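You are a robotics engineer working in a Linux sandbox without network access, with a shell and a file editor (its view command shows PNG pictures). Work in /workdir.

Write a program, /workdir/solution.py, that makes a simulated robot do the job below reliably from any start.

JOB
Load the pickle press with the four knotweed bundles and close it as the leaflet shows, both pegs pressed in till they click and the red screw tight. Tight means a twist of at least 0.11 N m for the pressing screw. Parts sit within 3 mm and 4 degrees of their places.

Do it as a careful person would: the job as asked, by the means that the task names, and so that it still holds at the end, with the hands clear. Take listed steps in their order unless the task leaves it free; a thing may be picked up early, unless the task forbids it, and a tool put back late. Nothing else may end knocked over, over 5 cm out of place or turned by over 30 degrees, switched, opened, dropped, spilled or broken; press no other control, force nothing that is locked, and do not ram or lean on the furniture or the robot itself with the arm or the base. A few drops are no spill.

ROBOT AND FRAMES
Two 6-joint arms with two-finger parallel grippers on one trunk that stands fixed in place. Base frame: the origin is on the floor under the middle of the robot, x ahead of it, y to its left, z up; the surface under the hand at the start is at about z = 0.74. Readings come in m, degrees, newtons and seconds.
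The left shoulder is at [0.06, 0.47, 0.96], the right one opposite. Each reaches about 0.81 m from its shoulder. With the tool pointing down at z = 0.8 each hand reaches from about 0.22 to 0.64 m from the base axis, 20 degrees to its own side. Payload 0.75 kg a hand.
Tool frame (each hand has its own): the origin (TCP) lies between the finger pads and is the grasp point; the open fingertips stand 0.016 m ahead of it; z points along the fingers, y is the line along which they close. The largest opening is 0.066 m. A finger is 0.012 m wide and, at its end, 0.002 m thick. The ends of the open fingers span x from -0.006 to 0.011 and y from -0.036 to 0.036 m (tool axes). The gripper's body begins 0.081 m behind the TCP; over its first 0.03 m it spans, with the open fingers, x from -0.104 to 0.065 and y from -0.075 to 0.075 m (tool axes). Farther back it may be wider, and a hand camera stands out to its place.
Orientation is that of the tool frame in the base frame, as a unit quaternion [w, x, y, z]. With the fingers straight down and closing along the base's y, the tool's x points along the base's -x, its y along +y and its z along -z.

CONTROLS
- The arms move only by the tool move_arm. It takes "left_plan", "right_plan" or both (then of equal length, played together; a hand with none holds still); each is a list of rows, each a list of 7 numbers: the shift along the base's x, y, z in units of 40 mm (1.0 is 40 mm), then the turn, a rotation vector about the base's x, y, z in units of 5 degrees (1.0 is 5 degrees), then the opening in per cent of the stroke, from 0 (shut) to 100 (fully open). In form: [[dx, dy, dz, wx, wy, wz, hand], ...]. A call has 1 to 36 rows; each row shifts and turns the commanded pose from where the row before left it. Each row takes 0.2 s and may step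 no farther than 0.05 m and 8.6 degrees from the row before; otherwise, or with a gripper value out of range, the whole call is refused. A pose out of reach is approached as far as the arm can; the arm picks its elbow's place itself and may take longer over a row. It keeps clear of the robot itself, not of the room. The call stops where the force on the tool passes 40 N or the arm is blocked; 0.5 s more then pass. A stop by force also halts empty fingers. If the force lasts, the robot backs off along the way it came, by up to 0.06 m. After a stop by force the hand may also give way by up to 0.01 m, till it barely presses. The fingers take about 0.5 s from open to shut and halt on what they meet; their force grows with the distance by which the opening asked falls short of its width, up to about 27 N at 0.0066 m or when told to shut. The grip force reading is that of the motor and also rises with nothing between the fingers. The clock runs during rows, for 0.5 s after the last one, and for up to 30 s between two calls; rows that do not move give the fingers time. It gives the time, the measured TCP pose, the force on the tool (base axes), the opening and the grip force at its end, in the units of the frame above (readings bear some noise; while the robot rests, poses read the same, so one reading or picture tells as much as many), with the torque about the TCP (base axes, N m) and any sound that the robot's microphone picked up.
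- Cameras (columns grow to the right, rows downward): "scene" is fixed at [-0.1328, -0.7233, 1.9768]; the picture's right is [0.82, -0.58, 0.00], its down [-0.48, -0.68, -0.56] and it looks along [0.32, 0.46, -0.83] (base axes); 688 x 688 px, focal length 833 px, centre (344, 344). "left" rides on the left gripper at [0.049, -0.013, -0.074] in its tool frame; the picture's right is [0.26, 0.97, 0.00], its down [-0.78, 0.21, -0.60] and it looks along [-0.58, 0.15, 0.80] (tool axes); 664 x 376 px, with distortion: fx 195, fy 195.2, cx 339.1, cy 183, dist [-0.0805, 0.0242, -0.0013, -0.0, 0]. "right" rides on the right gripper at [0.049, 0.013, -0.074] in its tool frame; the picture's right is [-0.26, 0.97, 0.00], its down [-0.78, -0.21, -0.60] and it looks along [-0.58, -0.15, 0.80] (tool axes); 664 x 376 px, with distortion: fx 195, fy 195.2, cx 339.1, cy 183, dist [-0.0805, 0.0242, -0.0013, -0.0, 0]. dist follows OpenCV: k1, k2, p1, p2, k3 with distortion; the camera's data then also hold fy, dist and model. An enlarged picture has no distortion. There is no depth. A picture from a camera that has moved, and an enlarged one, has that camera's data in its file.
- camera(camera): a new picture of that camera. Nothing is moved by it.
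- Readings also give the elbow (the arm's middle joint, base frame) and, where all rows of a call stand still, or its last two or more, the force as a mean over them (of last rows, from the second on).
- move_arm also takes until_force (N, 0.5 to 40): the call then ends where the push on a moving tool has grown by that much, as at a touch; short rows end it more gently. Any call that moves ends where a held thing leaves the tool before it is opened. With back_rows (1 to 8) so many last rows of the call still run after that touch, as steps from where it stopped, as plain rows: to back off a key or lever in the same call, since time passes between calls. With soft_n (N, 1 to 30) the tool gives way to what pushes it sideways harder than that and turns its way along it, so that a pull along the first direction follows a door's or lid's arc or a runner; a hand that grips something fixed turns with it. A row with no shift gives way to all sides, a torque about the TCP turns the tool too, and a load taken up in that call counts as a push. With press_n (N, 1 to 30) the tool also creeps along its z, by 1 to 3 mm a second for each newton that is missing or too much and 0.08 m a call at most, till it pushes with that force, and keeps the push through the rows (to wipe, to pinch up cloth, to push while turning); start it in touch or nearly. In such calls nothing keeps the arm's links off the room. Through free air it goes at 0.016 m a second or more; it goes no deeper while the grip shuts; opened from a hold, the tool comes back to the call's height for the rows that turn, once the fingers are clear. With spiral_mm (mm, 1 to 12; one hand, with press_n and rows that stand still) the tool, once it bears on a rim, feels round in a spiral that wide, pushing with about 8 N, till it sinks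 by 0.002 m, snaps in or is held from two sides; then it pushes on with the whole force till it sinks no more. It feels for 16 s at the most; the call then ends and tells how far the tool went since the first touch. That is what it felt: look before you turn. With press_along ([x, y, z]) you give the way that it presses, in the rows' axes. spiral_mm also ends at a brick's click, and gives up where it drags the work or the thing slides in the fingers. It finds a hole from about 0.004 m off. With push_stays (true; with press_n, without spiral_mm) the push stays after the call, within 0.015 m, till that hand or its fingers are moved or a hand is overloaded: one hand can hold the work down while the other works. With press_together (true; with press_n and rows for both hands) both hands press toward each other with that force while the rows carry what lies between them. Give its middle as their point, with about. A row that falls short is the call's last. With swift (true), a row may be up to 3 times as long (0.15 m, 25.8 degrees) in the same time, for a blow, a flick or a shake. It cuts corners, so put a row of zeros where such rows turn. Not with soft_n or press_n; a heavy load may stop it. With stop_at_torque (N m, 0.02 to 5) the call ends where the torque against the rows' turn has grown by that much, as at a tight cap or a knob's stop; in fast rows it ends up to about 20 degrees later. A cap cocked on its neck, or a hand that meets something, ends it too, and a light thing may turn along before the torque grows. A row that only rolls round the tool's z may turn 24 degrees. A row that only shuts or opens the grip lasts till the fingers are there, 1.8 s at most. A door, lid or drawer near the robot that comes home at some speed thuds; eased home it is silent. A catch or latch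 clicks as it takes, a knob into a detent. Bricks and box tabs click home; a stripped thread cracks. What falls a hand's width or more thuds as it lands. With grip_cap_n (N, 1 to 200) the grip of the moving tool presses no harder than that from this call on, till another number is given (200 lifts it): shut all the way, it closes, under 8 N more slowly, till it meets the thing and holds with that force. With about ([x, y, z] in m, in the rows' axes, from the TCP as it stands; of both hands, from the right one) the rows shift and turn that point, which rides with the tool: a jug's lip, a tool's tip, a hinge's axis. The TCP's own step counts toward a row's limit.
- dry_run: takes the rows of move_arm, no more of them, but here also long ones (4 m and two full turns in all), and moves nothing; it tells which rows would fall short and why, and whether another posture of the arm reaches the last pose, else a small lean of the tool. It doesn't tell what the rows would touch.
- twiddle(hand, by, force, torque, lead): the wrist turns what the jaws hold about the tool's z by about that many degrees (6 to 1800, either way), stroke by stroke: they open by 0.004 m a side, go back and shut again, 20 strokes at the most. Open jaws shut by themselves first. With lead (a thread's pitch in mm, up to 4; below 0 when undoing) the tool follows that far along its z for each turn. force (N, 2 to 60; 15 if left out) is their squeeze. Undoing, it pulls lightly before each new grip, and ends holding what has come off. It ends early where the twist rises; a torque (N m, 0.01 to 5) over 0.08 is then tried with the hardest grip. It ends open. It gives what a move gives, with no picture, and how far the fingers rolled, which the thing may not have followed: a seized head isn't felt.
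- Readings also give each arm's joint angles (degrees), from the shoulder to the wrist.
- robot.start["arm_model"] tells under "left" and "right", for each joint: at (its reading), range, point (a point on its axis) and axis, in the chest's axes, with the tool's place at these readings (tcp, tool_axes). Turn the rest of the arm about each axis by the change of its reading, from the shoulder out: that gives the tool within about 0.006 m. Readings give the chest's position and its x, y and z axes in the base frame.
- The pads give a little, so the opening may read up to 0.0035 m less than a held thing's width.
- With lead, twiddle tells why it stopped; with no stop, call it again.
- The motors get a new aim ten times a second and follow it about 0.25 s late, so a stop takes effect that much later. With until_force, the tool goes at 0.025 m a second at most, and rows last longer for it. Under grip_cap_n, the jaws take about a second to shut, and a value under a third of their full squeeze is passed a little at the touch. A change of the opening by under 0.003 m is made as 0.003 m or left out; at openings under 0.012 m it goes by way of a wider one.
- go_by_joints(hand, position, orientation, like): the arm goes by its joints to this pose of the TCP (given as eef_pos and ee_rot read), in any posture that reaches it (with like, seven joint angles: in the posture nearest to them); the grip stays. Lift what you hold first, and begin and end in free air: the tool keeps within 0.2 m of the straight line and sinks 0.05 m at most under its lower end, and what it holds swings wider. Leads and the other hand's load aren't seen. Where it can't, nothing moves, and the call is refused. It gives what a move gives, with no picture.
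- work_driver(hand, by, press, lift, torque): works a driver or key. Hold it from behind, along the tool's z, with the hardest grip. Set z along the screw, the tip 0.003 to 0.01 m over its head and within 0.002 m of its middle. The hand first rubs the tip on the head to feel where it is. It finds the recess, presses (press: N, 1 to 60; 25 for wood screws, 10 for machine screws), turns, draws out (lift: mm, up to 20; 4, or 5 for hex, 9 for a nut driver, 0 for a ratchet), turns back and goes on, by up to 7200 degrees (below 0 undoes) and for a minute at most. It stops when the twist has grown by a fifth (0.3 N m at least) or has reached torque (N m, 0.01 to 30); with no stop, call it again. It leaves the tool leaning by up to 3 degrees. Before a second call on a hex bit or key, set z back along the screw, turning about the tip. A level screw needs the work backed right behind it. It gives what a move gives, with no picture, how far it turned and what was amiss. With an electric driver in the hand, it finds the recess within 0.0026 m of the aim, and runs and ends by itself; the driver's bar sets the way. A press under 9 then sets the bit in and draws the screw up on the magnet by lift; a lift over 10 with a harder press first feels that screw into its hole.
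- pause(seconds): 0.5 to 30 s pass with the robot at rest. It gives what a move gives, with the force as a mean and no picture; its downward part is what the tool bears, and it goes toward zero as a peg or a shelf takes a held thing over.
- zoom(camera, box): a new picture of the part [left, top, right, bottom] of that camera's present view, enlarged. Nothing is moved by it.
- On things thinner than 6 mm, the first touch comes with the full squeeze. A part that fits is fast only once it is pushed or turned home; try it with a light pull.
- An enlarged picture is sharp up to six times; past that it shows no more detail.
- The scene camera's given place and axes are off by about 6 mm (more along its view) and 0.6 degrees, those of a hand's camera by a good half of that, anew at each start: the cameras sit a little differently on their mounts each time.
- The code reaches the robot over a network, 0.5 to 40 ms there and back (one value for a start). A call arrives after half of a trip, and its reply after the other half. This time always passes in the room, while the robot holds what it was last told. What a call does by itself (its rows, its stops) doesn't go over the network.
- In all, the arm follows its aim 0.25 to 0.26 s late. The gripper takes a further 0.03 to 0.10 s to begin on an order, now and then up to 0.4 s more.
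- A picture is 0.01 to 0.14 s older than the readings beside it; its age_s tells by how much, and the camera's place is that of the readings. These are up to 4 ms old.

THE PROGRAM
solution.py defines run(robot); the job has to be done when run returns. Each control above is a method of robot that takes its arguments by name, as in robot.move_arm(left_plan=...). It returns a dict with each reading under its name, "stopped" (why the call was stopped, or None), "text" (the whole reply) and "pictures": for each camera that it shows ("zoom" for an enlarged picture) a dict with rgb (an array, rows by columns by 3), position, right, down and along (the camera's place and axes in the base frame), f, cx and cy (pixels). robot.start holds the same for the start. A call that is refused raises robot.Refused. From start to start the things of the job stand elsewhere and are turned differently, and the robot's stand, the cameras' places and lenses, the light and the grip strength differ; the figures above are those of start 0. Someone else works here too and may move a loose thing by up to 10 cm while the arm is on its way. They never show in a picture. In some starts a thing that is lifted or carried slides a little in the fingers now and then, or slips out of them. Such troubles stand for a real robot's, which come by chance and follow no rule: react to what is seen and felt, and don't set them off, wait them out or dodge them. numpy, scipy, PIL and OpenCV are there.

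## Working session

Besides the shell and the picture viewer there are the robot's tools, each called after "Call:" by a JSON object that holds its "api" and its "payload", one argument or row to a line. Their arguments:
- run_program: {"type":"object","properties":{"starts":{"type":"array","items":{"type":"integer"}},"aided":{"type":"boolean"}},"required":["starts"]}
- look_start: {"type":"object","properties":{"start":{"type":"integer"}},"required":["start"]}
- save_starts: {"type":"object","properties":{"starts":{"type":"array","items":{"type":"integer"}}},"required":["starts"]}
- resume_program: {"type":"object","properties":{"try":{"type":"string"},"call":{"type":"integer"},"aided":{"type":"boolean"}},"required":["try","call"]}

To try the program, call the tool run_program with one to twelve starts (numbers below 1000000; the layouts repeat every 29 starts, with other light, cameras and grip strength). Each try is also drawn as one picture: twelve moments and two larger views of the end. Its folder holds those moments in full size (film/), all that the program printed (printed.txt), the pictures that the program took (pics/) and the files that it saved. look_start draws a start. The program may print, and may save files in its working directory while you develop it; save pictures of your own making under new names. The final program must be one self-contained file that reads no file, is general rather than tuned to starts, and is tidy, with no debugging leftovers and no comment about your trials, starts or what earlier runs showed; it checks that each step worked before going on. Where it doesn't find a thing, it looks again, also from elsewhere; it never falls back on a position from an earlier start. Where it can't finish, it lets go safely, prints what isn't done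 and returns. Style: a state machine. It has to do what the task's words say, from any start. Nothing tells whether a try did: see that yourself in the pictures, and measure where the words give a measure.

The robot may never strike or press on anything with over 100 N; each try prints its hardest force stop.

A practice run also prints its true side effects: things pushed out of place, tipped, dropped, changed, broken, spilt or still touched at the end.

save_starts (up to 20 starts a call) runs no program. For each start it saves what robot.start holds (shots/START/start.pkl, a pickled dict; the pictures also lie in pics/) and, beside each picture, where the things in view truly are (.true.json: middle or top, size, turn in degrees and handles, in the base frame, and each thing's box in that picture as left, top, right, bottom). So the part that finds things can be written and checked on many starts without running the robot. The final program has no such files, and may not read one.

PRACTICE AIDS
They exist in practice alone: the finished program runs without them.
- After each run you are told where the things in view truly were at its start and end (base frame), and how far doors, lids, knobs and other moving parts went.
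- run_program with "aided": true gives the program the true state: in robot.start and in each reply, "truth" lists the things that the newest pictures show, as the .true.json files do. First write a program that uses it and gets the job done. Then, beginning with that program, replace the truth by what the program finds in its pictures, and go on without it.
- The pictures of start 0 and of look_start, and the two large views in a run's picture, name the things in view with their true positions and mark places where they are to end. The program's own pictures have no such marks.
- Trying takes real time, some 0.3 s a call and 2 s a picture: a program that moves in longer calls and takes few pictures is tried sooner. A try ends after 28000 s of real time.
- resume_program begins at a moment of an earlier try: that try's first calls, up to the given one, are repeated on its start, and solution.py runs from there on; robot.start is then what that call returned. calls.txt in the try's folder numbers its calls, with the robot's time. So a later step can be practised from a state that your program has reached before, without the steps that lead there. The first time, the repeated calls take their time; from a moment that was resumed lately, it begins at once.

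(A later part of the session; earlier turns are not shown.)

```bash
cd /workdir; cat src/d_arm.py src/e_map.py
```

```text
# ---------------------------------------------------------------- arms

class Setback(Exception):
    """A step did not go as planned."""


class Arm:
    """One arm. Postures are (waist, upper arm's rise, elbow bend, forearm roll, wrist pitch, wrist roll) in degrees.

    All poses here are in terms of the arm's readings. Its joints stick, so each is aimed past its
    goal by the band of its friction, on the side towards which it moves.
    """

    UPPER_ARM, FOREARM, HAND = 0.3059, 0.300, 0.1997
    OPEN = 0.066
    LOWEST = np.array([-170, 14, 22, -165, 14, -170])
    HIGHEST = np.array([170, 170, 158, 165, 120, 170])
    BANDS = np.array([0.15, 0.65, 0.35, 0.15, 0.2, 0.2])
    LEAST_TRAVEL = np.array([0.35, 0.5, 0.5, 0.5, 0.5, 0.5])

    def __init__(self, robot, side):
        self.robot, self.side = robot, side
        self.shoulder = np.add(robot.start["chest position"], robot.start["arm_model"][side]["point"][1])
        self.trim, self.heard = np.zeros(6), ""
        self.note(robot.start)
        self.opening, self.trouble = self.width, None
        self._restart()

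    def postures(self, poses):
        """Postures for tool poses; not a number where a pose is out of reach."""
        across, along = poses[..., :3, 0], poses[..., :3, 2]
        wrist = poses[..., :3, 3] - self.HAND * along - self.shoulder
        reach, upper, fore = norm(wrist), self.UPPER_ARM, self.FOREARM
        with np.errstate(invalid="ignore"):
            rise = np.arcsin(wrist[..., 2] / reach)
            up = rise + np.arccos((reach ** 2 + upper ** 2 - fore ** 2) / (2 * reach * upper))
            down = rise - np.arccos((reach ** 2 + fore ** 2 - upper ** 2) / (2 * reach * fore))
        waist = np.arctan2(wrist[..., 1], wrist[..., 0])
        ahead, left, above = self._forearm_axes(waist, down)
        roll = np.arctan2((along * left).sum(-1), -(along * above).sum(-1))
        pitch = np.arccos(np.clip((along * ahead).sum(-1), -1, 1))
        hinge = np.cos(roll)[..., None] * left + np.sin(roll)[..., None] * above
        twist = np.arctan2((across * hinge).sum(-1), -(across * np.cross(along, hinge)).sum(-1))
        return np.degrees(np.stack([waist, up, up - down, roll, pitch, twist], -1))

    @staticmethod
    def _forearm_axes(waist, rise):
        ahead = np.stack([np.cos(rise) * np.cos(waist), np.cos(rise) * np.sin(waist), np.sin(rise)], -1)
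        left = np.stack([-np.sin(waist), np.cos(waist), 0 * waist], -1)
        return ahead, left, np.cross(ahead, left)

    def joints(self, postures):
        """Places of the elbow and the wrist."""
        waist, up, bend = np.moveaxis(np.radians(postures)[..., :3], -1, 0)
        elbow = self.shoulder + self.UPPER_ARM * self._forearm_axes(waist, up)[0]
        return elbow, elbow + self.FOREARM * self._forearm_axes(waist, up - bend)[0]

    def poses(self, postures):
        waist, up, bend, roll, pitch, twist = np.moveaxis(np.radians(postures), -1, 0)
        ahead, left, above = self._forearm_axes(waist, up - bend)
        roll, pitch, twist = roll[..., None], pitch[..., None], twist[..., None]
        hinge = np.cos(roll) * left + np.sin(roll) * above
        along = np.cos(pitch) * ahead + np.sin(pitch) * np.cross(hinge, ahead)
        across = np.sin(twist) * hinge - np.cos(twist) * np.cross(along, hinge)
        out = np.zeros(np.shape(waist) + (4, 4))
        out[..., :3, :] = np.stack([across, np.cross(along, across), along,
                                    self.joints(postures)[1] + self.HAND * along], -1)
        out[..., 3, 3] = 1
        return out

    def slack(self, postures):
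        """Degrees left to the nearest joint limit; negative where a posture is not to be had."""
        return np.nan_to_num(np.minimum(postures - self.LOWEST, self.HIGHEST - postures).min(-1), nan=-99)

    def note(self, reply):
        w, x, y, z = reply[self.side + "_ee_rot"]
        self.tool = pose(Rotation.from_quat([x, y, z, w]).as_matrix(), reply[self.side + "_eef_pos"])
        self.posture = self.postures(self.tool)
        self.width = reply[self.side + "_width"]
        self.force = np.array(reply[self.side + "_ft_force"])
        self.moment = np.array(reply[self.side + "_moment"])
        self.heard += str(reply.get("heard") or "")
        self.reply = reply

    def _restart(self):
        self.commanded, self.aim, self.goal = self.tool, self.posture, self.posture
        self.sides = np.zeros(6)

    def resync(self):
        """Make the present pose the one asked for, after the robot has changed that by itself."""
        self._restart()
        turned_by = np.roll(Rotation.from_matrix(self.tool[:3, :3]).as_quat(), 1)
        with suppress(self.robot.Refused):
            self.note(self.robot.go_by_joints(hand=self.side, position=self.tool[:3, 3].tolist(),
                                              orientation=turned_by.tolist(),
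                                              like=self.reply[self.side + "_joint angles"]))

    def _row(self, target):
        """The row from the commanded pose to target, in the steps to which the robot rounds."""
        step = twist_to(self.commanded, target)
        metres, degrees = np.round(step[:3], 4), np.round(np.degrees(step[3:]), 1)
        self.commanded = nudged(self.commanded, np.r_[metres, np.radians(degrees)])
        return [*(metres / 0.04).tolist(), *(degrees / 5).tolist(),
                float(np.clip(100 * self.opening / self.OPEN, 0, 100))]

    def _play(self, rows, **guards):
        for first in range(0, len(rows), 36):
            self.note(self.robot.move_arm(**{self.side + "_plan": rows[first:first + 36]}, **guards))
            self.trouble = self.reply["stopped"] or ("out of reach" if "out of reach" in self.reply["text"] else None)
            if self.trouble or "press_n" in guards:
                self.resync()
            if self.trouble:
                return False
        return True

    def follow(self, path, pace=0.03, **guards):
        """Go through postures, at most pace metres a row. Tells whether it got through unstopped."""
        aims = [self.aim]
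        for posture in path:
            self.sides = np.where(abs(posture - self.goal) > 0.03, np.sign(posture - self.goal), self.sides)
            self.goal = np.array(posture)
            aim = self.goal + self.trim + self.sides * self.BANDS
            between = self.poses(np.linspace(aims[-1], aim, 9))
            distance, angle = 8 * np.max([gap(a, b) for a, b in zip(between, between[1:])], axis=0)
            count = int(max(distance / pace, angle / 6, abs(aim - aims[-1]).max() / 8)) + 1
            aims += list(np.linspace(aims[-1], aim, count + 1)[1:])
        self.aim = aims[-1]
        return self._play([self._row(target) for target in self.poses(np.array(aims[1:]))], **guards)

    def straight(self, start, target, step=0.015):
        """Postures along a straight line, slowing down towards its end."""
        distance, angle = gap(start, target)
        count = int(max(distance / step, angle / 4)) + 1
        shares = np.r_[np.arange(1, count), count - np.array([0.5, 0.2, 0.05, 0, 0])] / count
        path = self.postures(np.array([blend(start, target, share) for share in shares]))
        if self.slack(path).min() < -5:
            raise Setback(f"the {self.side} arm cannot follow the way")
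        return list(path)

    def line(self, target, **guards):
        return self.follow(self.straight(self.poses(self.goal), target), **guards)

    def stroke(self, start, target, **guards):
        """Go to start and from there straight to target, with every joint freed from where it stuck."""
        way = self.postures(start) - self.postures(target)
        wind_up = np.where(way < -0.05, -1, 1) * np.maximum(self.LEAST_TRAVEL - abs(way), 0)
        lead_in = self.straight(self.poses(self.goal), start)[:-5] + [self.postures(start) + wind_up] * 2
        return self.follow(lead_in + self.straight(start, target), **guards)

    def settle(self, start, target, within=0.7 * MM, tries=5):
        """Repeat a stroke through free air, trimming its aim till the readings agree with the target."""
        for attempt in range(tries):
            if not self.stroke(start, target):
                return False
            if norm(self.lag() * [1, 1, 0.5]) < within and gap(self.tool, target)[1] < 1:
                break
            self.trim = np.clip(self.trim + (self.goal - self.posture) * (0.6 if attempt else 1.0), -3, 3)
        return True

    def feel(self, way, force, radius):
        """Press along a way, feeling round in a spiral (radius in mm) for a place to sink in."""
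        self._play([self._row(self.commanded)] * 2, press_n=force, spiral_mm=radius, press_along=way.tolist())

    def twist(self, axis, degrees, advance, torque):
        """Turn about and advance (m) along an axis, given as a pose, in one go. Tells whether the torque was met."""
        start = inverse(axis) @ self.commanded
        shares = np.linspace(0, 1, int(np.ceil(degrees / 5)) + 1)[1:]
        self._play([self._row(axis @ moved(spin(UP, share * degrees), share * advance * UP) @ start)
                    for share in shares], stop_at_torque=torque)
        self.resync()
        if self.trouble and "torque" not in self.trouble:
            raise Setback(f"the {self.side} arm was held back: {self.trouble}")
        return bool(self.trouble)

    def lag(self):
        """How far the tool is held back from the pose last asked for."""
        return self.poses(self.goal)[:3, 3] - self.tool[:3, 3]

    def grip(self, opening):
        self.opening = min(opening, self.OPEN)
        self._play([self._row(self.commanded)] * 2)
        return self.width


# ---------------------------------------------------------------- cameras and the map of the table

class Thing:
    """Something on the table. Its pose is relative to its carrier (a hand or another thing) if it has one."""

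    def __init__(self, name, shape):
        self.name, self.shape = name, shape
        self.carrier, self.local = None, None
        self.last_seen, self.misses = None, []

    @property
    def pose(self):
        return self.local if self.carrier is None else self.carrier.pose @ self.local

    @property
    def known(self):
        return self.local is not None and (self.carrier is None or self.carrier.known)

    @property
    def root(self):
        """The hand or loose thing with which it moves."""
        return self if self.carrier is None else getattr(self.carrier, "root", self.carrier)


class Camera:
    """A camera whose readings are off by `local`: a turn about, and a shift of, the frame that it rides on."""

    known, carrier = True, None

    def __init__(self, robot, name, read):
        self.robot, self.name, self.read = robot, name, read
        self.lens = robot.start["pictures"][name]
        self.size = np.array(self.lens["rgb"].shape[1::-1])
        self.rated_mount = self.mount = inverse(read) @ camera_pose(self.lens)
        self.local = np.eye(4)

    def true(self, read):
        return pose(self.local[:3, :3] @ read[:3, :3], read[:3, 3] + self.local[:3, 3])

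    def as_read(self, poses):
        out = moved(poses, -self.local[:3, 3])
        out[..., :3, :3] = self.local[:3, :3].T @ out[..., :3, :3]
        return out

    @property
    def pose(self):
        return self.true(self.read)

    def drift(self):
        """Covariance by which its error may have changed since this was last asked."""
        return np.zeros((6, 6))

    def box_around(self, points):
        """The part of the plain picture that shows these points, or None."""
        seen = apply(inverse(self.pose @ self.mount), points)
        rays = seen[:, :2] / np.maximum(seen[:, 2:], 0.01)
        square = np.minimum((rays ** 2).sum(1, keepdims=True), 3.0)
        first, second = self.lens.get("dist", (0, 0))[:2]
        pixels = rays * (1 + first * square + second * square ** 2) * self.lens["f"] + (self.lens["cx"], self.lens["cy"])
        low, high = np.clip(pixels.min(0) - 3, 0, self.size), np.clip(pixels.max(0) + 3, 0, self.size)
        if (high - low).min() < 6:
            return None
        half = np.maximum(high - low, self.size / 6) / 2
        middle = np.clip((low + high) / 2, half, self.size - half)
        return np.r_[middle - half, middle + half]

    def view(self, box=None):
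        box = np.r_[0, 0, self.size] if box is None else box
        picture = self.robot.zoom(camera=self.name, box=[int(round(side)) for side in box])["pictures"]["zoom"]
        self.read = camera_pose(picture) @ inverse(self.rated_mount)
        return View.of(picture, self.pose @ self.mount)

    def wide_view(self):
        """The whole view at twice the plain picture's sharpness, pieced together from its quarters."""
        half = self.size // 2
        quarters = [self.view(np.r_[half * (i, j), half * (i + 1, j + 1)]) for j in (0, 1) for i in (0, 1)]
        whole = self.view()
        focal, centre, size = 2 * whole.focal, 2 * whole.centre + 0.5, 2 * whole.size
        rgb = cv2.resize(whole.rgb, size, interpolation=cv2.INTER_CUBIC)
        for part in quarters:
            scale = focal / part.focal
            placing = np.column_stack([scale * np.eye(2), centre - scale * part.centre])
            cv2.warpAffine(part.rgb, placing, size, rgb, cv2.INTER_LINEAR, cv2.BORDER_TRANSPARENT)
        return View(rgb, focal, centre, whole.camera)

    def mask(self, view, held=False):
        """Hide from a view what the robot itself covers."""


class Hand(Camera):
    """An arm's gripper with its camera. Its pose is that of the tool."""

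    def __init__(self, robot, side):
        self.arm = Arm(robot, side)
        super().__init__(robot, side, self.arm.tool)
        self.load, self.grasp = None, None
        self.last_posture = self.arm.posture

    @property
    def read(self):
        return self.arm.tool

    @read.setter
    def read(self, tool):
        self.arm.tool, self.arm.posture = tool, self.arm.postures(tool)

    def drift(self):
        change = np.nan_to_num(norm((self.arm.posture - self.last_posture) * [1, 1, 1, 1, 1, 0.4]))
        self.last_posture = self.arm.posture
        return spread(min(0.07 * change, 6.0), min(0.016 * change, 1.4))

    def load_points(self):
        """Points on what it holds, in the tool frame."""
        return apply(self.load.local, self.load.shape.skin) if self.load else np.zeros((0, 3))

    def obstacles(self, tool):
        """The shapes and poses of the hand and its arm when the tool is at a pose."""
        elbow, wrist = self.arm.joints(self.arm.postures(self.as_read(tool)))
        ends = (wrist, self.arm.shoulder) if np.isfinite(elbow).all() else ()
        return [(hand_shape(self.arm.width), tool)] + [(LIMB, pose(align(X, elbow - end), end)) for end in ends]

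    def burden(self, tool):
        return [(self.load.shape, tool @ self.load.local)] if self.load else []

    def mask(self, view, held=False):
        view.hide(fingers(self.arm.width, margin=0.7) + finger_roots(self.arm.width), self.pose)
        if self.load and not held:
            shape = self.load.shape
            view.hide([grown(piece, min(0.025 * shape.radius, 2 * MM)) for piece in shape.solids], self.load.pose)

    def calibrate(self):
        """Find where the camera really sits on the hand from the outline of the fingers."""
        tool, doubt, worst = np.eye(4), spread(3.5, 0.35), 1.0
        for opening in (Arm.OPEN, 0.03):
            width = self.arm.grip(opening)
            tips = Shape(-WHITE, fingers(width, (0, 30)))
            view = self.view(self.box_around(apply(self.pose, block(20, 500 * width + 20, (-14, 24)))))
            view.camera = self.rated_mount
            heights = [shift(z=z) for z in range(-9, 10)]
            guess = Sweep(view, tips, 0.7 * MM, 0.1).peaks(heights, (X, Y), 10 * MM, points=90)[0][1]
            guess = guess if opening == Arm.OPEN else tool
            view.hide(fingers(width, (29, 64), 1.5), guess)
            fit = Fit(view, tips, tool, doubt, guess)
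            tool, doubt, worst = fit.pose, fit.covariance, min(worst, fit.match)
        self.mount = inverse(tool) @ self.rated_mount
        return worst > 0.65


class Map:
    """Keeps the things' poses and the cameras' errors in step with one another (a Kalman filter).

    Each has six numbers in the state: the twist by which its local pose may be off, in its carrier's axes.
    """

    def __init__(self, cameras, things):
        self.slots = {item: slice(6 * i, 6 * i + 6) for i, item in enumerate([*cameras, *things])}
        self.covariance = np.zeros((6 * len(self.slots),) * 2)
        for camera in cameras:
            self.loosen(camera, spread(6, 3.5) if isinstance(camera, Hand) else spread(9, 0.7))

    @staticmethod
    def _axes(carrier):
        return np.eye(6) if carrier is None else np.kron(np.eye(2), carrier.pose[:3, :3])

    def loosen(self, item, covariance):
        axes = self._axes(item.carrier)
        self.covariance[self.slots[item], self.slots[item]] += axes.T @ covariance @ axes

    def _riding(self, item, point):
        """How the state moves a frame at point that is fixed to item."""
        rows = np.zeros((6, len(self.covariance)))
        while item is not None:
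            lever = np.eye(6)
            lever[:3, 3:] = np.cross(np.eye(3), point - item.pose[:3, 3]).T
            rows[:, self.slots[item]] = lever @ self._axes(item.carrier)
            item = item.carrier
        return rows

    def enter(self, thing, at, covariance, beside=None, carrier=None):
        """Put a thing on the map, loose or with a carrier; beside names what its pose was reckoned from."""
        slot = self.slots[thing]
        rows = self._axes(carrier).T @ (self._riding(beside, at[:3, 3]) - self._riding(carrier, at[:3, 3]))
        shared = rows @ self.covariance
        own = shared @ rows.T
        self.covariance[slot], self.covariance[:, slot] = shared, shared.T
        self.covariance[slot, slot] = own
        thing.carrier, thing.local = carrier, at if carrier is None else inverse(carrier.pose) @ at
        self.loosen(thing, covariance)

    @staticmethod
    def forget(thing):
        thing.last_seen, thing.carrier, thing.local = thing.pose, None, None

    def height_doubt(self, camera):
        """What a camera's error adds to the covariance of a guess that a thing lies flat at some height."""
        self.loosen(camera, camera.drift())
        own = self.covariance[self.slots[camera], self.slots[camera]]
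        return np.diag(np.diag(own) * [0, 0, 2, 1, 1, 0])

    def doubt(self, camera, thing):
        """Covariance of a thing's pose as seen from a camera, and the rows that give it."""
        for item in (camera, thing.root):
            if isinstance(item, Hand):
                self.loosen(item, item.drift())
        point = thing.pose[:3, 3]
        rows = self._riding(thing, point) - self._riding(camera, point)
        ray = point - (camera.pose @ camera.mount)[:3, 3]
        flaws = spread(0.15 + 1.0 * norm(ray), 0.3)
        flaws[:3, :3] += np.outer(ray, ray) * (0.003 + 0.4 * MM / thing.shape.radius) ** 2
        return rows @ self.covariance @ rows.T + flaws, rows

    def absorb(self, fit, prior, rows):
        gain = self.covariance @ rows.T @ np.linalg.inv(prior)
        change = gain @ fit.twist
        self.covariance -= gain @ (prior - fit.covariance) @ gain.T
        self.covariance = (self.covariance + self.covariance.T) / 2
        for item, slot in self.slots.items():
            if item.local is not None:
                item.local = nudged(item.local, change[slot])
```

```bash
cd /workdir; cat src/f_eyes.py
```

```text
# ---------------------------------------------------------------- finding things

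WORK_AREA = np.array([[0.16, -0.68], [0.86, 0.72]])
LEAST_MARKED = {TUB: 0.6, GRID: 0.7, PLATE: 0.45, LID: 0.6, BUNDLE: 0.45}


class Eyes:
    """Takes pictures of things and keeps the map up to date."""

    def __init__(self, cameras, things):
        self.cameras, self.things = cameras, things
        self.map = Map(cameras, things)

    def support(self, points):
        """Height of the table or board under each point."""
        heights = np.full(len(points), TABLE)
        for board in self.things:
            if board.shape in BOARDS and board.known:
                over = (abs(apply(inverse(board.pose), points)[:, :2]) < board.shape.boxes[0, 1, :2]).all(1)
                heights[over] = BOARD_TOP
        return heights

    def resting(self, shape, at, level=True):
        """The pose of a thing that lies about there, and the covariance of that guess."""
        heights = np.array([TABLE])
        if shape not in (*BOARDS, LEAFLET):
            heights = self.support(apply(at, grown(shape.points, 3 * MM)))
        at = moved(at, UP * (heights.mean() + shape.rest[2, 3] - at[2, 3]))
        lean = 6 if shape.radius < 0.06 else 2.5
        if level and np.ptp(heights) == 0:
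            return at, spread((60, 60, 0.6), (0.4, 0.4, 30)) + spread(0, (0, 0, 7 * (shape is SCREW)), at)
        return at, spread((60, 60, 5), (lean, lean, 30))

    def _clear(self, camera, view, thing):
        """Mark in a view what may stand in front of a thing."""
        camera.mask(view, held=thing.carrier is camera)
        view.blockers = [(other.pose, other.shape.opaque) for other in self.things
                         if other.known and other is not thing and other.shape not in BOARDS
                         and other.carrier is not camera]
        view.blockers += [(at, shape.boxes) for shape, at in self._robot_parts(camera)]
        return view

    def _robot_parts(self, camera):
        """The shapes and poses of the parts of the robot that may come between a camera and the table."""
        return [(ROBOT_BODY, np.eye(4))] + [part for hand in self.cameras if isinstance(hand, Hand) and hand is not camera
                                            for part in hand.obstacles(hand.pose)]

    def picture(self, camera, thing, poses, margin):
        """A close view that shows a thing at any of some poses and a margin (m) round it, or None."""
        points = apply(np.array(poses), thing.shape.bounds).reshape(-1, 1, 3)
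        box = camera.box_around((points + margin * np.array([X, -X, Y, -Y])).reshape(-1, 3))
        if box is None:
            return None
        view = camera.view(box)
        distance = norm(poses[0][:3, 3] - view.camera[:3, 3])
        return self._clear(camera, view.coarser(distance / thing.shape.grain), thing)

    @staticmethod
    def seek(view, shape, poses, span, axes=(X, Y)):
        """The pose that suits a view best, among some poses shifted by up to span along two axes."""
        distance = norm(poses[0][:3, 3] - view.camera[:3, 3])
        step = max(span / 12, 2 * distance / view.focal)
        return Sweep(view, shape.guises[0], step, distance).peaks(poses, axes, span)[0][1]

    def scatter(self, view, shape, expected, prior):
        """A few poses that suit a view, out of many that are spread over a prior."""
        ray = unit(expected[:3, 3] - view.camera[:3, 3])
        twists = np.random.default_rng(0).multivariate_normal(np.zeros(6), 2 * prior, (3, 16))
        twists[..., :3] = (twists[..., :3] @ ray)[..., None] * ray
        span = np.clip(3 * np.sqrt(np.linalg.eigvalsh(prior[:3, :3])[-1]), 6 * MM, 0.04)
        return [self.seek(view, shape, [nudged(expected, twist) for twist in group], span, align(UP, ray).T[:2])
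                for group in twists]

    def measure(self, camera, thing, expected, prior, span, swing):
        """Fit a thing in a close picture, seeking it within span (m) and swing (degrees) on the level."""
        shape = thing.shape
        count = int(np.radians(swing) * shape.radius / max(span / 6, 2 * MM))
        poses = [turned(expected, UP, angle) for angle in np.linspace(-swing, swing, 2 * count + 3)[1:-1]]
        view = self.picture(camera, thing, poses, max(span + 2 * MM, 8 * MM + 0.15 * shape.radius))
        return view and Fit.best(view, shape, expected, prior, (None, self.seek(view, shape, poses, span)))

    @staticmethod
    def convincing(fit, shape):
        return fit is not None and fit.merit() >= shape.fair - 0.23 and fit.shown >= 0.06 and fit.surprise < 6

    def _astray(self, view, thing, prior):
        """How far a thing may have slid or tipped unnoticed, and where a view suggests that it is then."""
        shape, at = thing.shape, thing.pose
        if isinstance(thing.carrier, Hand):
            tool, swivel = thing.carrier.pose, shape in (PLATE, LID)
            pinch, slide = tool @ shift(2.6, 0, 10), 4 + 0.1 * norm(thing.local[:3, 3]) / MM
            poses = [pinch @ spin(Y, pitch) @ inverse(pinch) @ at @ spin(UP, yaw)
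                     for pitch in range(-18, 19, 6) for yaw in (range(-20, 21, 5) if swivel else [0])]
            return (spread((slide, 0.6, slide), (1.5, 8, 1.5), tool) + spread(0, (0, 0, 8 * swivel), at),
                    [self.seek(view, shape, group, 9 * MM, tool[:3, ::2].T[:2]) for group in (poses, [at])])
        if thing.carrier and shape is SCREW:
            return spread(3, (3, 3, 40)), [self.seek(view, shape, [turned(at, UP, yaw) for yaw in range(-90, 90, 6)], 8 * MM)]
        doubt = spread((4, 4, 5), (4, 4, 4))
        return doubt, self.scatter(view, shape, at, prior + doubt)

    def observe(self, camera, thing):
        """Look for a thing where the map has it, and correct the map. Tells whether it is there."""
        shape = thing.shape
        for _ in range(2):
            prior, rows = self.map.doubt(camera, thing)
            span = np.clip(3 * np.sqrt(np.linalg.eigvalsh(prior[:2, :2])[-1]), 3 * MM, 0.05)
            swing = np.clip(3 * np.degrees(np.sqrt(prior[5, 5])), 1, 25)
            fit = self.measure(camera, thing, thing.pose, prior, span, swing)
            if fit is None:
                return False
            if fit.match < shape.fair and thing.carrier is not camera:
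                guesses = self.scatter(fit.view, shape, thing.pose, prior)
                fit = max(fit, Fit.best(fit.view, shape, thing.pose, prior, guesses), key=Fit.merit)
            if fit.match < shape.fair or fit.surprise > 3.5:
                doubt, guesses = self._astray(fit.view, thing, prior)
                other = Fit.best(fit.view, shape, thing.pose, prior + doubt, [fit.pose, *guesses])
                gain = other.merit() - fit.merit() + 0.1 * (fit.surprise > 3.5)
                if gain > 0.4 * (1 - shape.fair) + 0.03 and other.match > shape.fair - 0.1:
                    self.map.loosen(thing, doubt)
                    fit, prior = other, prior + doubt
            if not self.convincing(fit, shape):
                return False
            self.map.absorb(fit, prior, rows)
            if span < 0.4 * shape.radius:
                break
        return True

    def pinpoint(self, hand, thing, point):
        """Bring a hand's camera into step with the part of a thing round a point. Tells whether that is there."""
        box = hand.box_around(point + block(24, 24, 12))
        if box is None:
            return False
        view = hand.view(box)
        ray = point - view.camera[:3, 3]
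        view = self._clear(hand, view.coarser(norm(ray) / (0.17 * MM)), thing)
        self.map.loosen(hand, spread((1.2, 1.2, 0.2), 0, pose(align(UP, ray))))
        prior, rows = self.map.doubt(hand, thing)
        fit = Fit(view, thing.shape, thing.pose, prior)
        if fit.match > 0.6:
            self.map.absorb(fit, prior, rows)
        return fit.match > 0.6

    def shares(self, hand, tools, thing, at, blockers=()):
        """How much of a thing's outline at a pose a hand would see from each of some tool poses."""
        focal = hand.lens["f"] / 2.1
        view = View(np.zeros((*hand.size[::-1] // 2, 3), np.uint8), focal, hand.size / 4, hand.pose @ hand.mount)
        self._clear(hand, view, thing)
        view.blockers += [(place, shape.opaque) for shape, place in blockers]
        shares = []
        for tool in tools:
            view.camera = tool @ hand.mount
            shown, whole = (len(view.outline(thing.shape, at, 3, whole)[0]) for whole in (False, True))
            shares.append(min(shown / max(whole, 1), 0.92))
        return np.array(shares)

    def candidates(self, view, shape, area):
        """Likely poses (score, pose) of a shape lying within an area, the best first."""
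        eye = view.camera[:3, 3]
        cell = np.clip(0.3 * (eye[2] - TABLE), 0.06, 0.36)
        step = max(2 * MM, shape.radius / (36 if shape is TUB else 22))
        yaws = np.arange(0, shape.period, min(np.degrees(2 * step / shape.radius), 12))
        counts = np.ceil((area[1] - area[0]) / cell).astype(int)
        half = (area[1] - area[0]) / counts / 2
        sweeps, found, clutter = {}, [], 0.8 * (shape is PEG)
        for index in np.ndindex(*counts):
            middle = np.r_[area[0] + (2 * np.array(index) + 1) * half, TABLE + 4 * MM]
            seen = apply(inverse(view.camera), middle)
            if seen[2] < 0.04 or not view.inside(view.pixels(seen), -cell * view.focal / seen[2] / 2):
                continue
            band = round(2 * np.log2(seen[2]))
            if band not in sweeps:
                sweeps[band] = Sweep(view, shape, step, 2 ** (band / 2))
            poses = [moved(spin(UP, yaw) @ shape.rest, middle) for yaw in yaws]
            found += sweeps[band].peaks(poses, (X, Y), half.max(), 6, 24 if shape.radius < 0.06 else 48, clutter)
        return sorted((peak for peak in found if peak[0] > 0.28 - 0.13 * clutter), key=lambda peak: -peak[0])

    def _taken(self, shape, at):
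        """Whether a pose lies where something else is known to be."""
        boards = shape in BOARDS
        return any(box_distance(other.pose, other.shape.boxes, at[:3, 3]) < (60 if boards else 2) * MM
                   for other in self.things if other.known and (other.shape in BOARDS) == boards)

    def examine(self, camera, thing, at):
        """Take a close look at a candidate. Tells how much better than fair it suits, the fit, and if it lies level."""
        shape = thing.shape
        expected, prior = self.resting(shape, at)
        fit = self.measure(camera, thing, expected, prior + self.map.height_doubt(camera),
                           8 * MM + 0.13 * shape.radius, 20 if shape.radius < 0.06 else 4)
        if fit is None:
            return -np.inf, None, True
        options = [(fit, True)]
        for level, flip in [(False, 0)] + [(True, 180)] * (shape is PRESS_BOARD):
            guess = turned(fit.pose, UP, flip)
            expected, prior = self.resting(shape, guess, level)
            options.append((Fit.best(fit.view, shape, expected, prior + self.map.height_doubt(camera), [guess]), level))
        return max(((fit.match - shape.fair - 0.5 * max(0.8 - fit.shown, 0) - 0.07 * (not level) - (fit.surprise > 6)
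                     - 0.6 * max(LEAST_MARKED.get(shape, 0) - fit.marked, 0), fit, level) for fit, level in options),
                   key=lambda verdict: verdict[0])

    def adopt(self, camera, thing, fit, level):
        """Put a thing on the map where a fit has it."""
        shape, found = thing.shape, fit.pose
        if shape.period == 180 and thing.last_seen is not None and found[:3, 0] @ thing.last_seen[:3, 0] < 0:
            found = found @ spin(UP, 180)
        flat = moved(spin(UP, yaw_of(found)) @ shape.rest, found[:3, 3])
        self.map.enter(thing, *self.resting(shape, flat, level))
        prior, rows = self.map.doubt(camera, thing)
        self.map.absorb(Fit.best(fit.view, shape, thing.pose, prior, [found]), prior, rows)

    def search(self, camera, things, area=WORK_AREA, leniency=0.1):
        """Look over an area for things whose places are not known. Tells whether all were found."""
        view = camera.wide_view()
        camera.mask(view)
        for shape, at in self._robot_parts(camera):
            view.hide(shape.solids, at)
        for shape in dict.fromkeys(thing.shape for thing in things):
            missing = [thing for thing in things if thing.shape is shape and not thing.known]
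            for other in self.things:
                if missing and other.known and other.shape not in BOARDS:
                    view.hide(other.shape.solids if other.shape in (LEAFLET, BUNDLE) else other.shape.blocks, other.pose)
            tried, doubtful = [], []
            for _, at in self.candidates(view, shape, area) if missing else []:
                if self._taken(shape, at) or any(norm(at[:3, 3] - spot) < 0.015 for spot in tried):
                    continue
                tried.append(at[:3, 3])
                quality, fit, level = self.examine(camera, missing[0], at)
                if quality > 0.04 and not self._taken(shape, fit.pose):
                    self.adopt(camera, missing.pop(0), fit, level)
                elif quality > -leniency:
                    doubtful.append((quality, fit, level))
                if not missing or len(tried) >= (9 if shape.radius < 0.06 else 6):
                    break
            for _, fit, level in sorted(doubtful, key=lambda verdict: -verdict[0]):
                if missing and not self._taken(shape, fit.pose):
                    self.adopt(camera, missing.pop(0), fit, level)
        return all(thing.known for thing in things)
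```

```bash
cd /workdir; cat src/g_planner.py
```

```text
# ---------------------------------------------------------------- grasps and ways

DOWN = spin(Y, 180)


class Grasp:
    """A way to hold a shape: the tool's pose in the shape's frame, the width held and the opening to come with.

    The fingers pinch at spot (mm), back mm from their tips. They start out pointing down on the resting shape
    and closing along y; yaw turns them, roll tips them sideways and lean swings them about their closing line.
    cost tells how ill the grasp suits fitting the thing into the press.
    """

    def __init__(self, spot, back, width, opening, yaw=0, lean=0, roll=0, cost=0.0, rest=np.eye(4)):
        self.tool = (pose(rest[:3, :3].T) @ shift(*spot) @ spin(UP, yaw) @ DOWN @ spin(X, roll) @ spin(Y, lean)
                     @ shift(-2.6, 0, back - 16))
        self.width, self.opening, self.cost = width * MM, opening * MM, cost
        self.yaw, self.lean, self.roll = yaw, lean, roll

    def narrowed(self):
        """This grasp for tight places: less wide open and less deep."""
        other = copy(self)
        other.tool, other.opening = backed(self.tool, 1.5), min(self.opening, self.width + 4.5 * MM)
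        return other


def flat_grasps(spot, back, width, opening, yaws):
    return [Grasp(spot, back, width, opening, yaw, lean) for yaw in yaws for lean in range(-45, 46, 9)]


def knob_grasps(height, width):
    """On a round knob. With the fingers closing lengthwise the camera sees both ends of the tub."""
    return [Grasp((0, 0, height), 6, width, width + 18, yaw, lean, cost=1.5 * np.cos(np.radians(yaw)) ** 2)
            for yaw in range(0, 360, 30) for lean in range(-45, 46, 9)]


def bundle_grasps():
    """Across the middle, tipped sideways onto the flats; or upright, in the middle or off it."""
    grasps = []
    for yaw in (90, -90):
        for lean in range(-48, 49, 8):
            grasps += [Grasp((0, 0, 0), 5.5, 28.4, 35, yaw, lean, roll) for roll in (-23, 23)]
            grasps += [Grasp((0, y, 0), 5.5, 30, 42, yaw, lean) for y in (-31, 0, 31)]
    return grasps


def lying_grasps(spot, back, width, opening, yaw, leans=range(-48, 49, 8), rolls=(0,), fitting=False):
    """On a lying peg or screw, both ways round. One for fitting leans over the head and has the camera on the stem."""
    return [Grasp(spot, back, width, opening, yaw + flip, lean * way, roll, rest=PEG.rest,
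                  cost=((lean - 38) / 20) ** 2 if fitting and way == 1 and lean >= 16 else np.inf)
            for flip, way in ((0, 1), (180, -1)) for lean in leans for roll in rolls]


GRASPS = {
    TUB: [grasp for y in (-52, 52) for grasp in flat_grasps((0, y, 58), 12, 4, 26, (0, 180))],
    GRID: flat_grasps((0, 0, 19), 8, 12, 32, (90, -90)),
    PLATE: knob_grasps(14.5, 28),
    LID: knob_grasps(19.5, 38),
    BUNDLE: bundle_grasps(),
    PEG: (lying_grasps((0, -1.5, 0), 4, 20, 33, -90, rolls=(-18, 0, 18), fitting=True)
          + lying_grasps((0, 7.9, 0), 4, 30.8, 43, 0)
          + lying_grasps((0, 16, 0), 3.5, 8.9, 19, -90, range(-48, 1, 8))),
    SCREW: (lying_grasps((0, -0.6, 0), 5, 56, 66, -90, fitting=True)
            + lying_grasps((0, 15.3, 0), 5, 48.6, 62, 0)
            + lying_grasps((0, 24, 0), 5, 14.4, 27, -90, range(-48, 17, 8))
            + lying_grasps((21.5, -0.6, 0), 5, 15.8, 29, 0, range(0, 49, 8))
            + lying_grasps((-21.5, -0.6, 0), 5, 15.8, 29, 180, range(0, 49, 8))),
}
RELEASE = 4 * MM
HAND_POINTS = np.vstack([lattice(piece, 22 * MM) for piece in HAND_BODY])
BODY_MARGIN = 5 * MM


@lru_cache(maxsize=64)
def finger_points(opening):
    pieces = [piece.reshape(2, 2, 2, 3).swapaxes(0, 2) for piece in fingers(opening, (0, 24))]
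    coarse = [piece.reshape(2, 2, 2, 3) for piece in fingers(opening, (24, 56))] + finger_roots(opening)
    return np.vstack([lattice(piece, 6 * MM) for piece in pieces] + [lattice(piece, 12 * MM) for piece in coarse])


def stalk_distance(at, points):
    """Distance from points to a bundle."""
    local = apply(inverse(at), points.reshape(-1, 3)).reshape(points.shape)
    across = np.max([abs(local[..., 0] * np.cos(a) + local[..., 2] * np.sin(a))
                     for a in np.radians((30, 90, 150))], axis=0)
    return np.maximum(np.maximum(across - 13.7 * MM, norm(local[..., ::2]) - 15 * MM), abs(local[..., 1]) - 45 * MM)


class Room:
    """What the hands have to keep clear of: the table and some shapes at their poses."""

    def __init__(self, obstacles):
        self.obstacles = obstacles

    def distance(self, points):
        """The least distance of each set of points (the last but one axis) from anything."""
        nearest = points[..., 2] - TABLE
        for shape, at in self.obstacles:
            close = norm(points - at[:3, 3]) < shape.radius + 0.04
            if close.any():
                found = (stalk_distance(at, points[close]) if shape is BUNDLE
                         else box_distance(at, shape.boxes, points[close]))
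                nearest[close] = np.minimum(nearest[close], found)
        return nearest.min(-1)

    def leeway(self, points):
        """The least distance of each set of points from anything but the boards' decks, as seen from above."""
        corner, cell = np.array([-0.2, -1.0]), 2 * MM
        plan = np.ones((1000, 700), np.uint8)
        for shape, at in self.obstacles:
            for piece in shape.blocks[shape in BOARDS:]:
                cv2.fillConvexPoly(plan, cv2.convexHull(np.int32((apply(at, piece)[:, :2] - corner) / cell)), 0)
        x, y = np.moveaxis(np.int32((points[..., :2] - corner) / cell), -1, 0)
        return cell * cv2.distanceTransform(plan, cv2.DIST_L2, 5)[y, x].min(-1)

    def clearance(self, tools, opening, load=np.zeros((0, 3))):
        """The least gap at each of some tool poses; load holds the points of a held thing in the tool frame."""
        points = np.vstack([finger_points(opening), load])
        return np.minimum(self.distance(apply(tools, points)), self.distance(apply(tools, HAND_POINTS)) - BODY_MARGIN)


def backed(tools, mm):
    return tools @ shift(z=-mm)


def raised(tools, mm):
    return moved(tools, UP * mm * MM)


def strain(hand, tools, lift=30):
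    """How awkward some tool poses and the ways to them are for an arm; infinite where it cannot do them."""
    postures = hand.arm.postures(hand.as_read(np.stack([tools, backed(tools, 45), raised(tools, lift)])))
    slack = hand.arm.slack(postures).min(0)
    swing = np.nan_to_num(np.ptp(postures, axis=0).max(-1), nan=99)
    bend = np.nan_to_num(postures[..., 2].min(0))
    cost = (3 * np.exp(-np.maximum(slack, 0) / 8) + 8 * np.exp(-bend / 18)
            + (angle_between(tools[..., :3, 2], -UP) / 45) ** 2)
    return np.where((slack > 0) & (swing < 45), cost, np.inf)


def crowding(gaps):
    return np.where(gaps > -1.5 * MM, 2 * np.exp(-np.maximum(gaps, -2 * MM) / (2.5 * MM)), np.inf)


def pick_cost(room, tool, grasp):
    return crowding(room.clearance(np.array([backed(tool, mm) for mm in (0, 10, 25)]), grasp.opening).min())


def place_cost(room, tool, grasp):
    held = room.clearance(np.array([raised(tool, mm) for mm in (0, 15, 35)]), grasp.width)
    freed = room.clearance(np.array([backed(tool, mm) for mm in (0, 12, 30)]), grasp.width + RELEASE)
    return crowding(min(held.min(), freed.min() + 1.5 * MM))


class Plan:
    """One hand takes a thing with a grasp and puts it at one of some goals, given by its index."""

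    def __init__(self, hand, grasp, choice, cost):
        self.hand, self.grasp, self.choice, self.cost = hand, grasp, choice, cost


def cheapest(bounds, extra, limit=400):
    """The index with the least sum of a cheap bound and a dear extra cost, and that sum."""
    best, least = None, np.inf
    for flat in np.argsort(bounds, axis=None)[:limit]:
        index = np.unravel_index(flat, bounds.shape)
        if not bounds[index] < least - 0.1:
            break
        cost = bounds[index] + extra(*index)
        if cost < least:
            best, least = index, cost
    return best, least


class Planner:
    """Weighs the ways to move a shape about a room. Tables of costs have a row per hand and a column per grasp."""

    def __init__(self, room, hands, grasps):
        self.room, self.hands, self.grasps = room, hands, grasps
        self.tools = np.array([grasp.tool for grasp in grasps])
        self.misfits = np.array([grasp.cost for grasp in grasps])

    def strains(self, poses, lift=30):
        return np.array([strain(hand, poses[..., None, :, :] @ self.tools, lift) for hand in self.hands])

    def pick_cost(self, at, g):
        return pick_cost(self.room, at @ self.tools[g], self.grasps[g])

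    def place_cost(self, at, g):
        return place_cost(self.room, at @ self.tools[g], self.grasps[g])

    def takes(self, thing):
        """The costs of taking a thing from where it lies; grasps like those that missed it cost more."""
        costs = self.strains(thing.pose)
        for g in np.flatnonzero(np.isfinite(costs).any(0)):
            costs[:, g] += self.pick_cost(thing.pose, g)
        for hand, grasp in thing.misses:
            apart = np.array([gap(grasp.tool, tool) for tool in self.tools]) / [15 * MM, 25]
            costs[self.hands.index(hand)] += 0.5 + 2.5 * np.exp(-norm(apart) ** 2)
        return costs

    def puts(self, goals, lift, surcharges):
        """The least costs of putting it at one of the goals, and which goal that is."""
        bounds = self.strains(goals, lift) + self.misfits + np.reshape(surcharges, (-1, 1))
        costs = np.full((len(self.hands), len(self.grasps)), np.inf)
        choices = np.zeros(costs.shape, int)
        crowded = lru_cache(maxsize=None)(lambda goal, g: self.place_cost(goals[goal], g))
        for h, g in np.ndindex(costs.shape):
            index, costs[h, g] = cheapest(bounds[h, :, g], lambda goal: crowded(goal, g))
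            choices[h, g] = index[0] if index else 0
        return costs, choices

    def direct(self, takes, puts):
        costs = takes + puts[0]
        h, g = np.unravel_index(costs.argmin(), costs.shape)
        return Plan(self.hands[h], self.grasps[g], puts[1][h, g], costs[h, g])

    def relay(self, takes, puts, stages, stranded):
        """The plan to set the shape down at a stage from which it goes on best, or else at the least stranded cost."""
        strains, legs = self.strains(stages), {}
        bounds = (strains + takes[:, None]).min((0, 2)) + np.minimum((strains + puts[0][:, None]).min((0, 2)), stranded)

        def excess(s):
            legs[s], first = cheapest(strains[:, s] + takes, lambda _, g: self.place_cost(stages[s], g), 12)
            second = cheapest(strains[:, s] + puts[0], lambda _, g: self.pick_cost(stages[s], g), 12)[1]
            return first + min(second, stranded[s]) - bounds[s]

        index, cost = cheapest(bounds, excess, 60)
        if index is None:
            return Plan(None, None, None, np.inf)
        h, g = legs[index[0]]
        return Plan(self.hands[h], self.grasps[g], index[0], cost)


def free_way(room, hand, target):
    """Postures that lead a hand to a target pose clear of everything, as low as that allows."""
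    arm, load = hand.arm, hand.load_points()
    start, goal = arm.goal, arm.postures(hand.as_read(target))
    if arm.slack(goal) < -5:
        raise Setback(f"the {arm.side} arm cannot reach there")
    ends = arm.poses(np.array([start, goal]))
    opening = max(arm.width, arm.opening)
    gaps = room.clearance(np.array([hand.true(end) for end in ends]), opening, load)
    inward = unit((arm.shoulder - ends[:, :3, 3]) * [1, 1, 0])
    for lift, pull in [(None, 0)] + [(lift, pull) for lift in (0, 0.025, 0.05, 0.09, 0.15) for pull in (0, 0.06, 0.14)]:
        corners = [start, goal]
        if lift is not None:
            rise = ends[:, 2, 3].max() + lift - ends[:, 2, 3]
            corners[1:1] = arm.postures(moved(ends, rise[:, None] * UP + pull * inward))
            if arm.slack(np.array(corners[1:3])).min() < -5:
                continue
        path = np.vstack([np.linspace(a, b, int((abs(b - a) * [3, 3, 2, 1, 1, 0.7]).max() / 7) + 2)
                          for a, b in zip(corners, corners[1:])])
        tools = arm.poses(path)
        needed = (gaps - 2 * MM + 0.25 * norm(tools[:, None, :3, 3] - ends[:, :3, 3])).min(1)
        needed = np.minimum(needed, 30 * MM if hand.load else 20 * MM)
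        if (room.clearance(np.array([hand.true(tool) for tool in tools]), opening, load) >= needed).all():
            return corners[1:]
    raise Setback(f"the {arm.side} hand has no free way")
```

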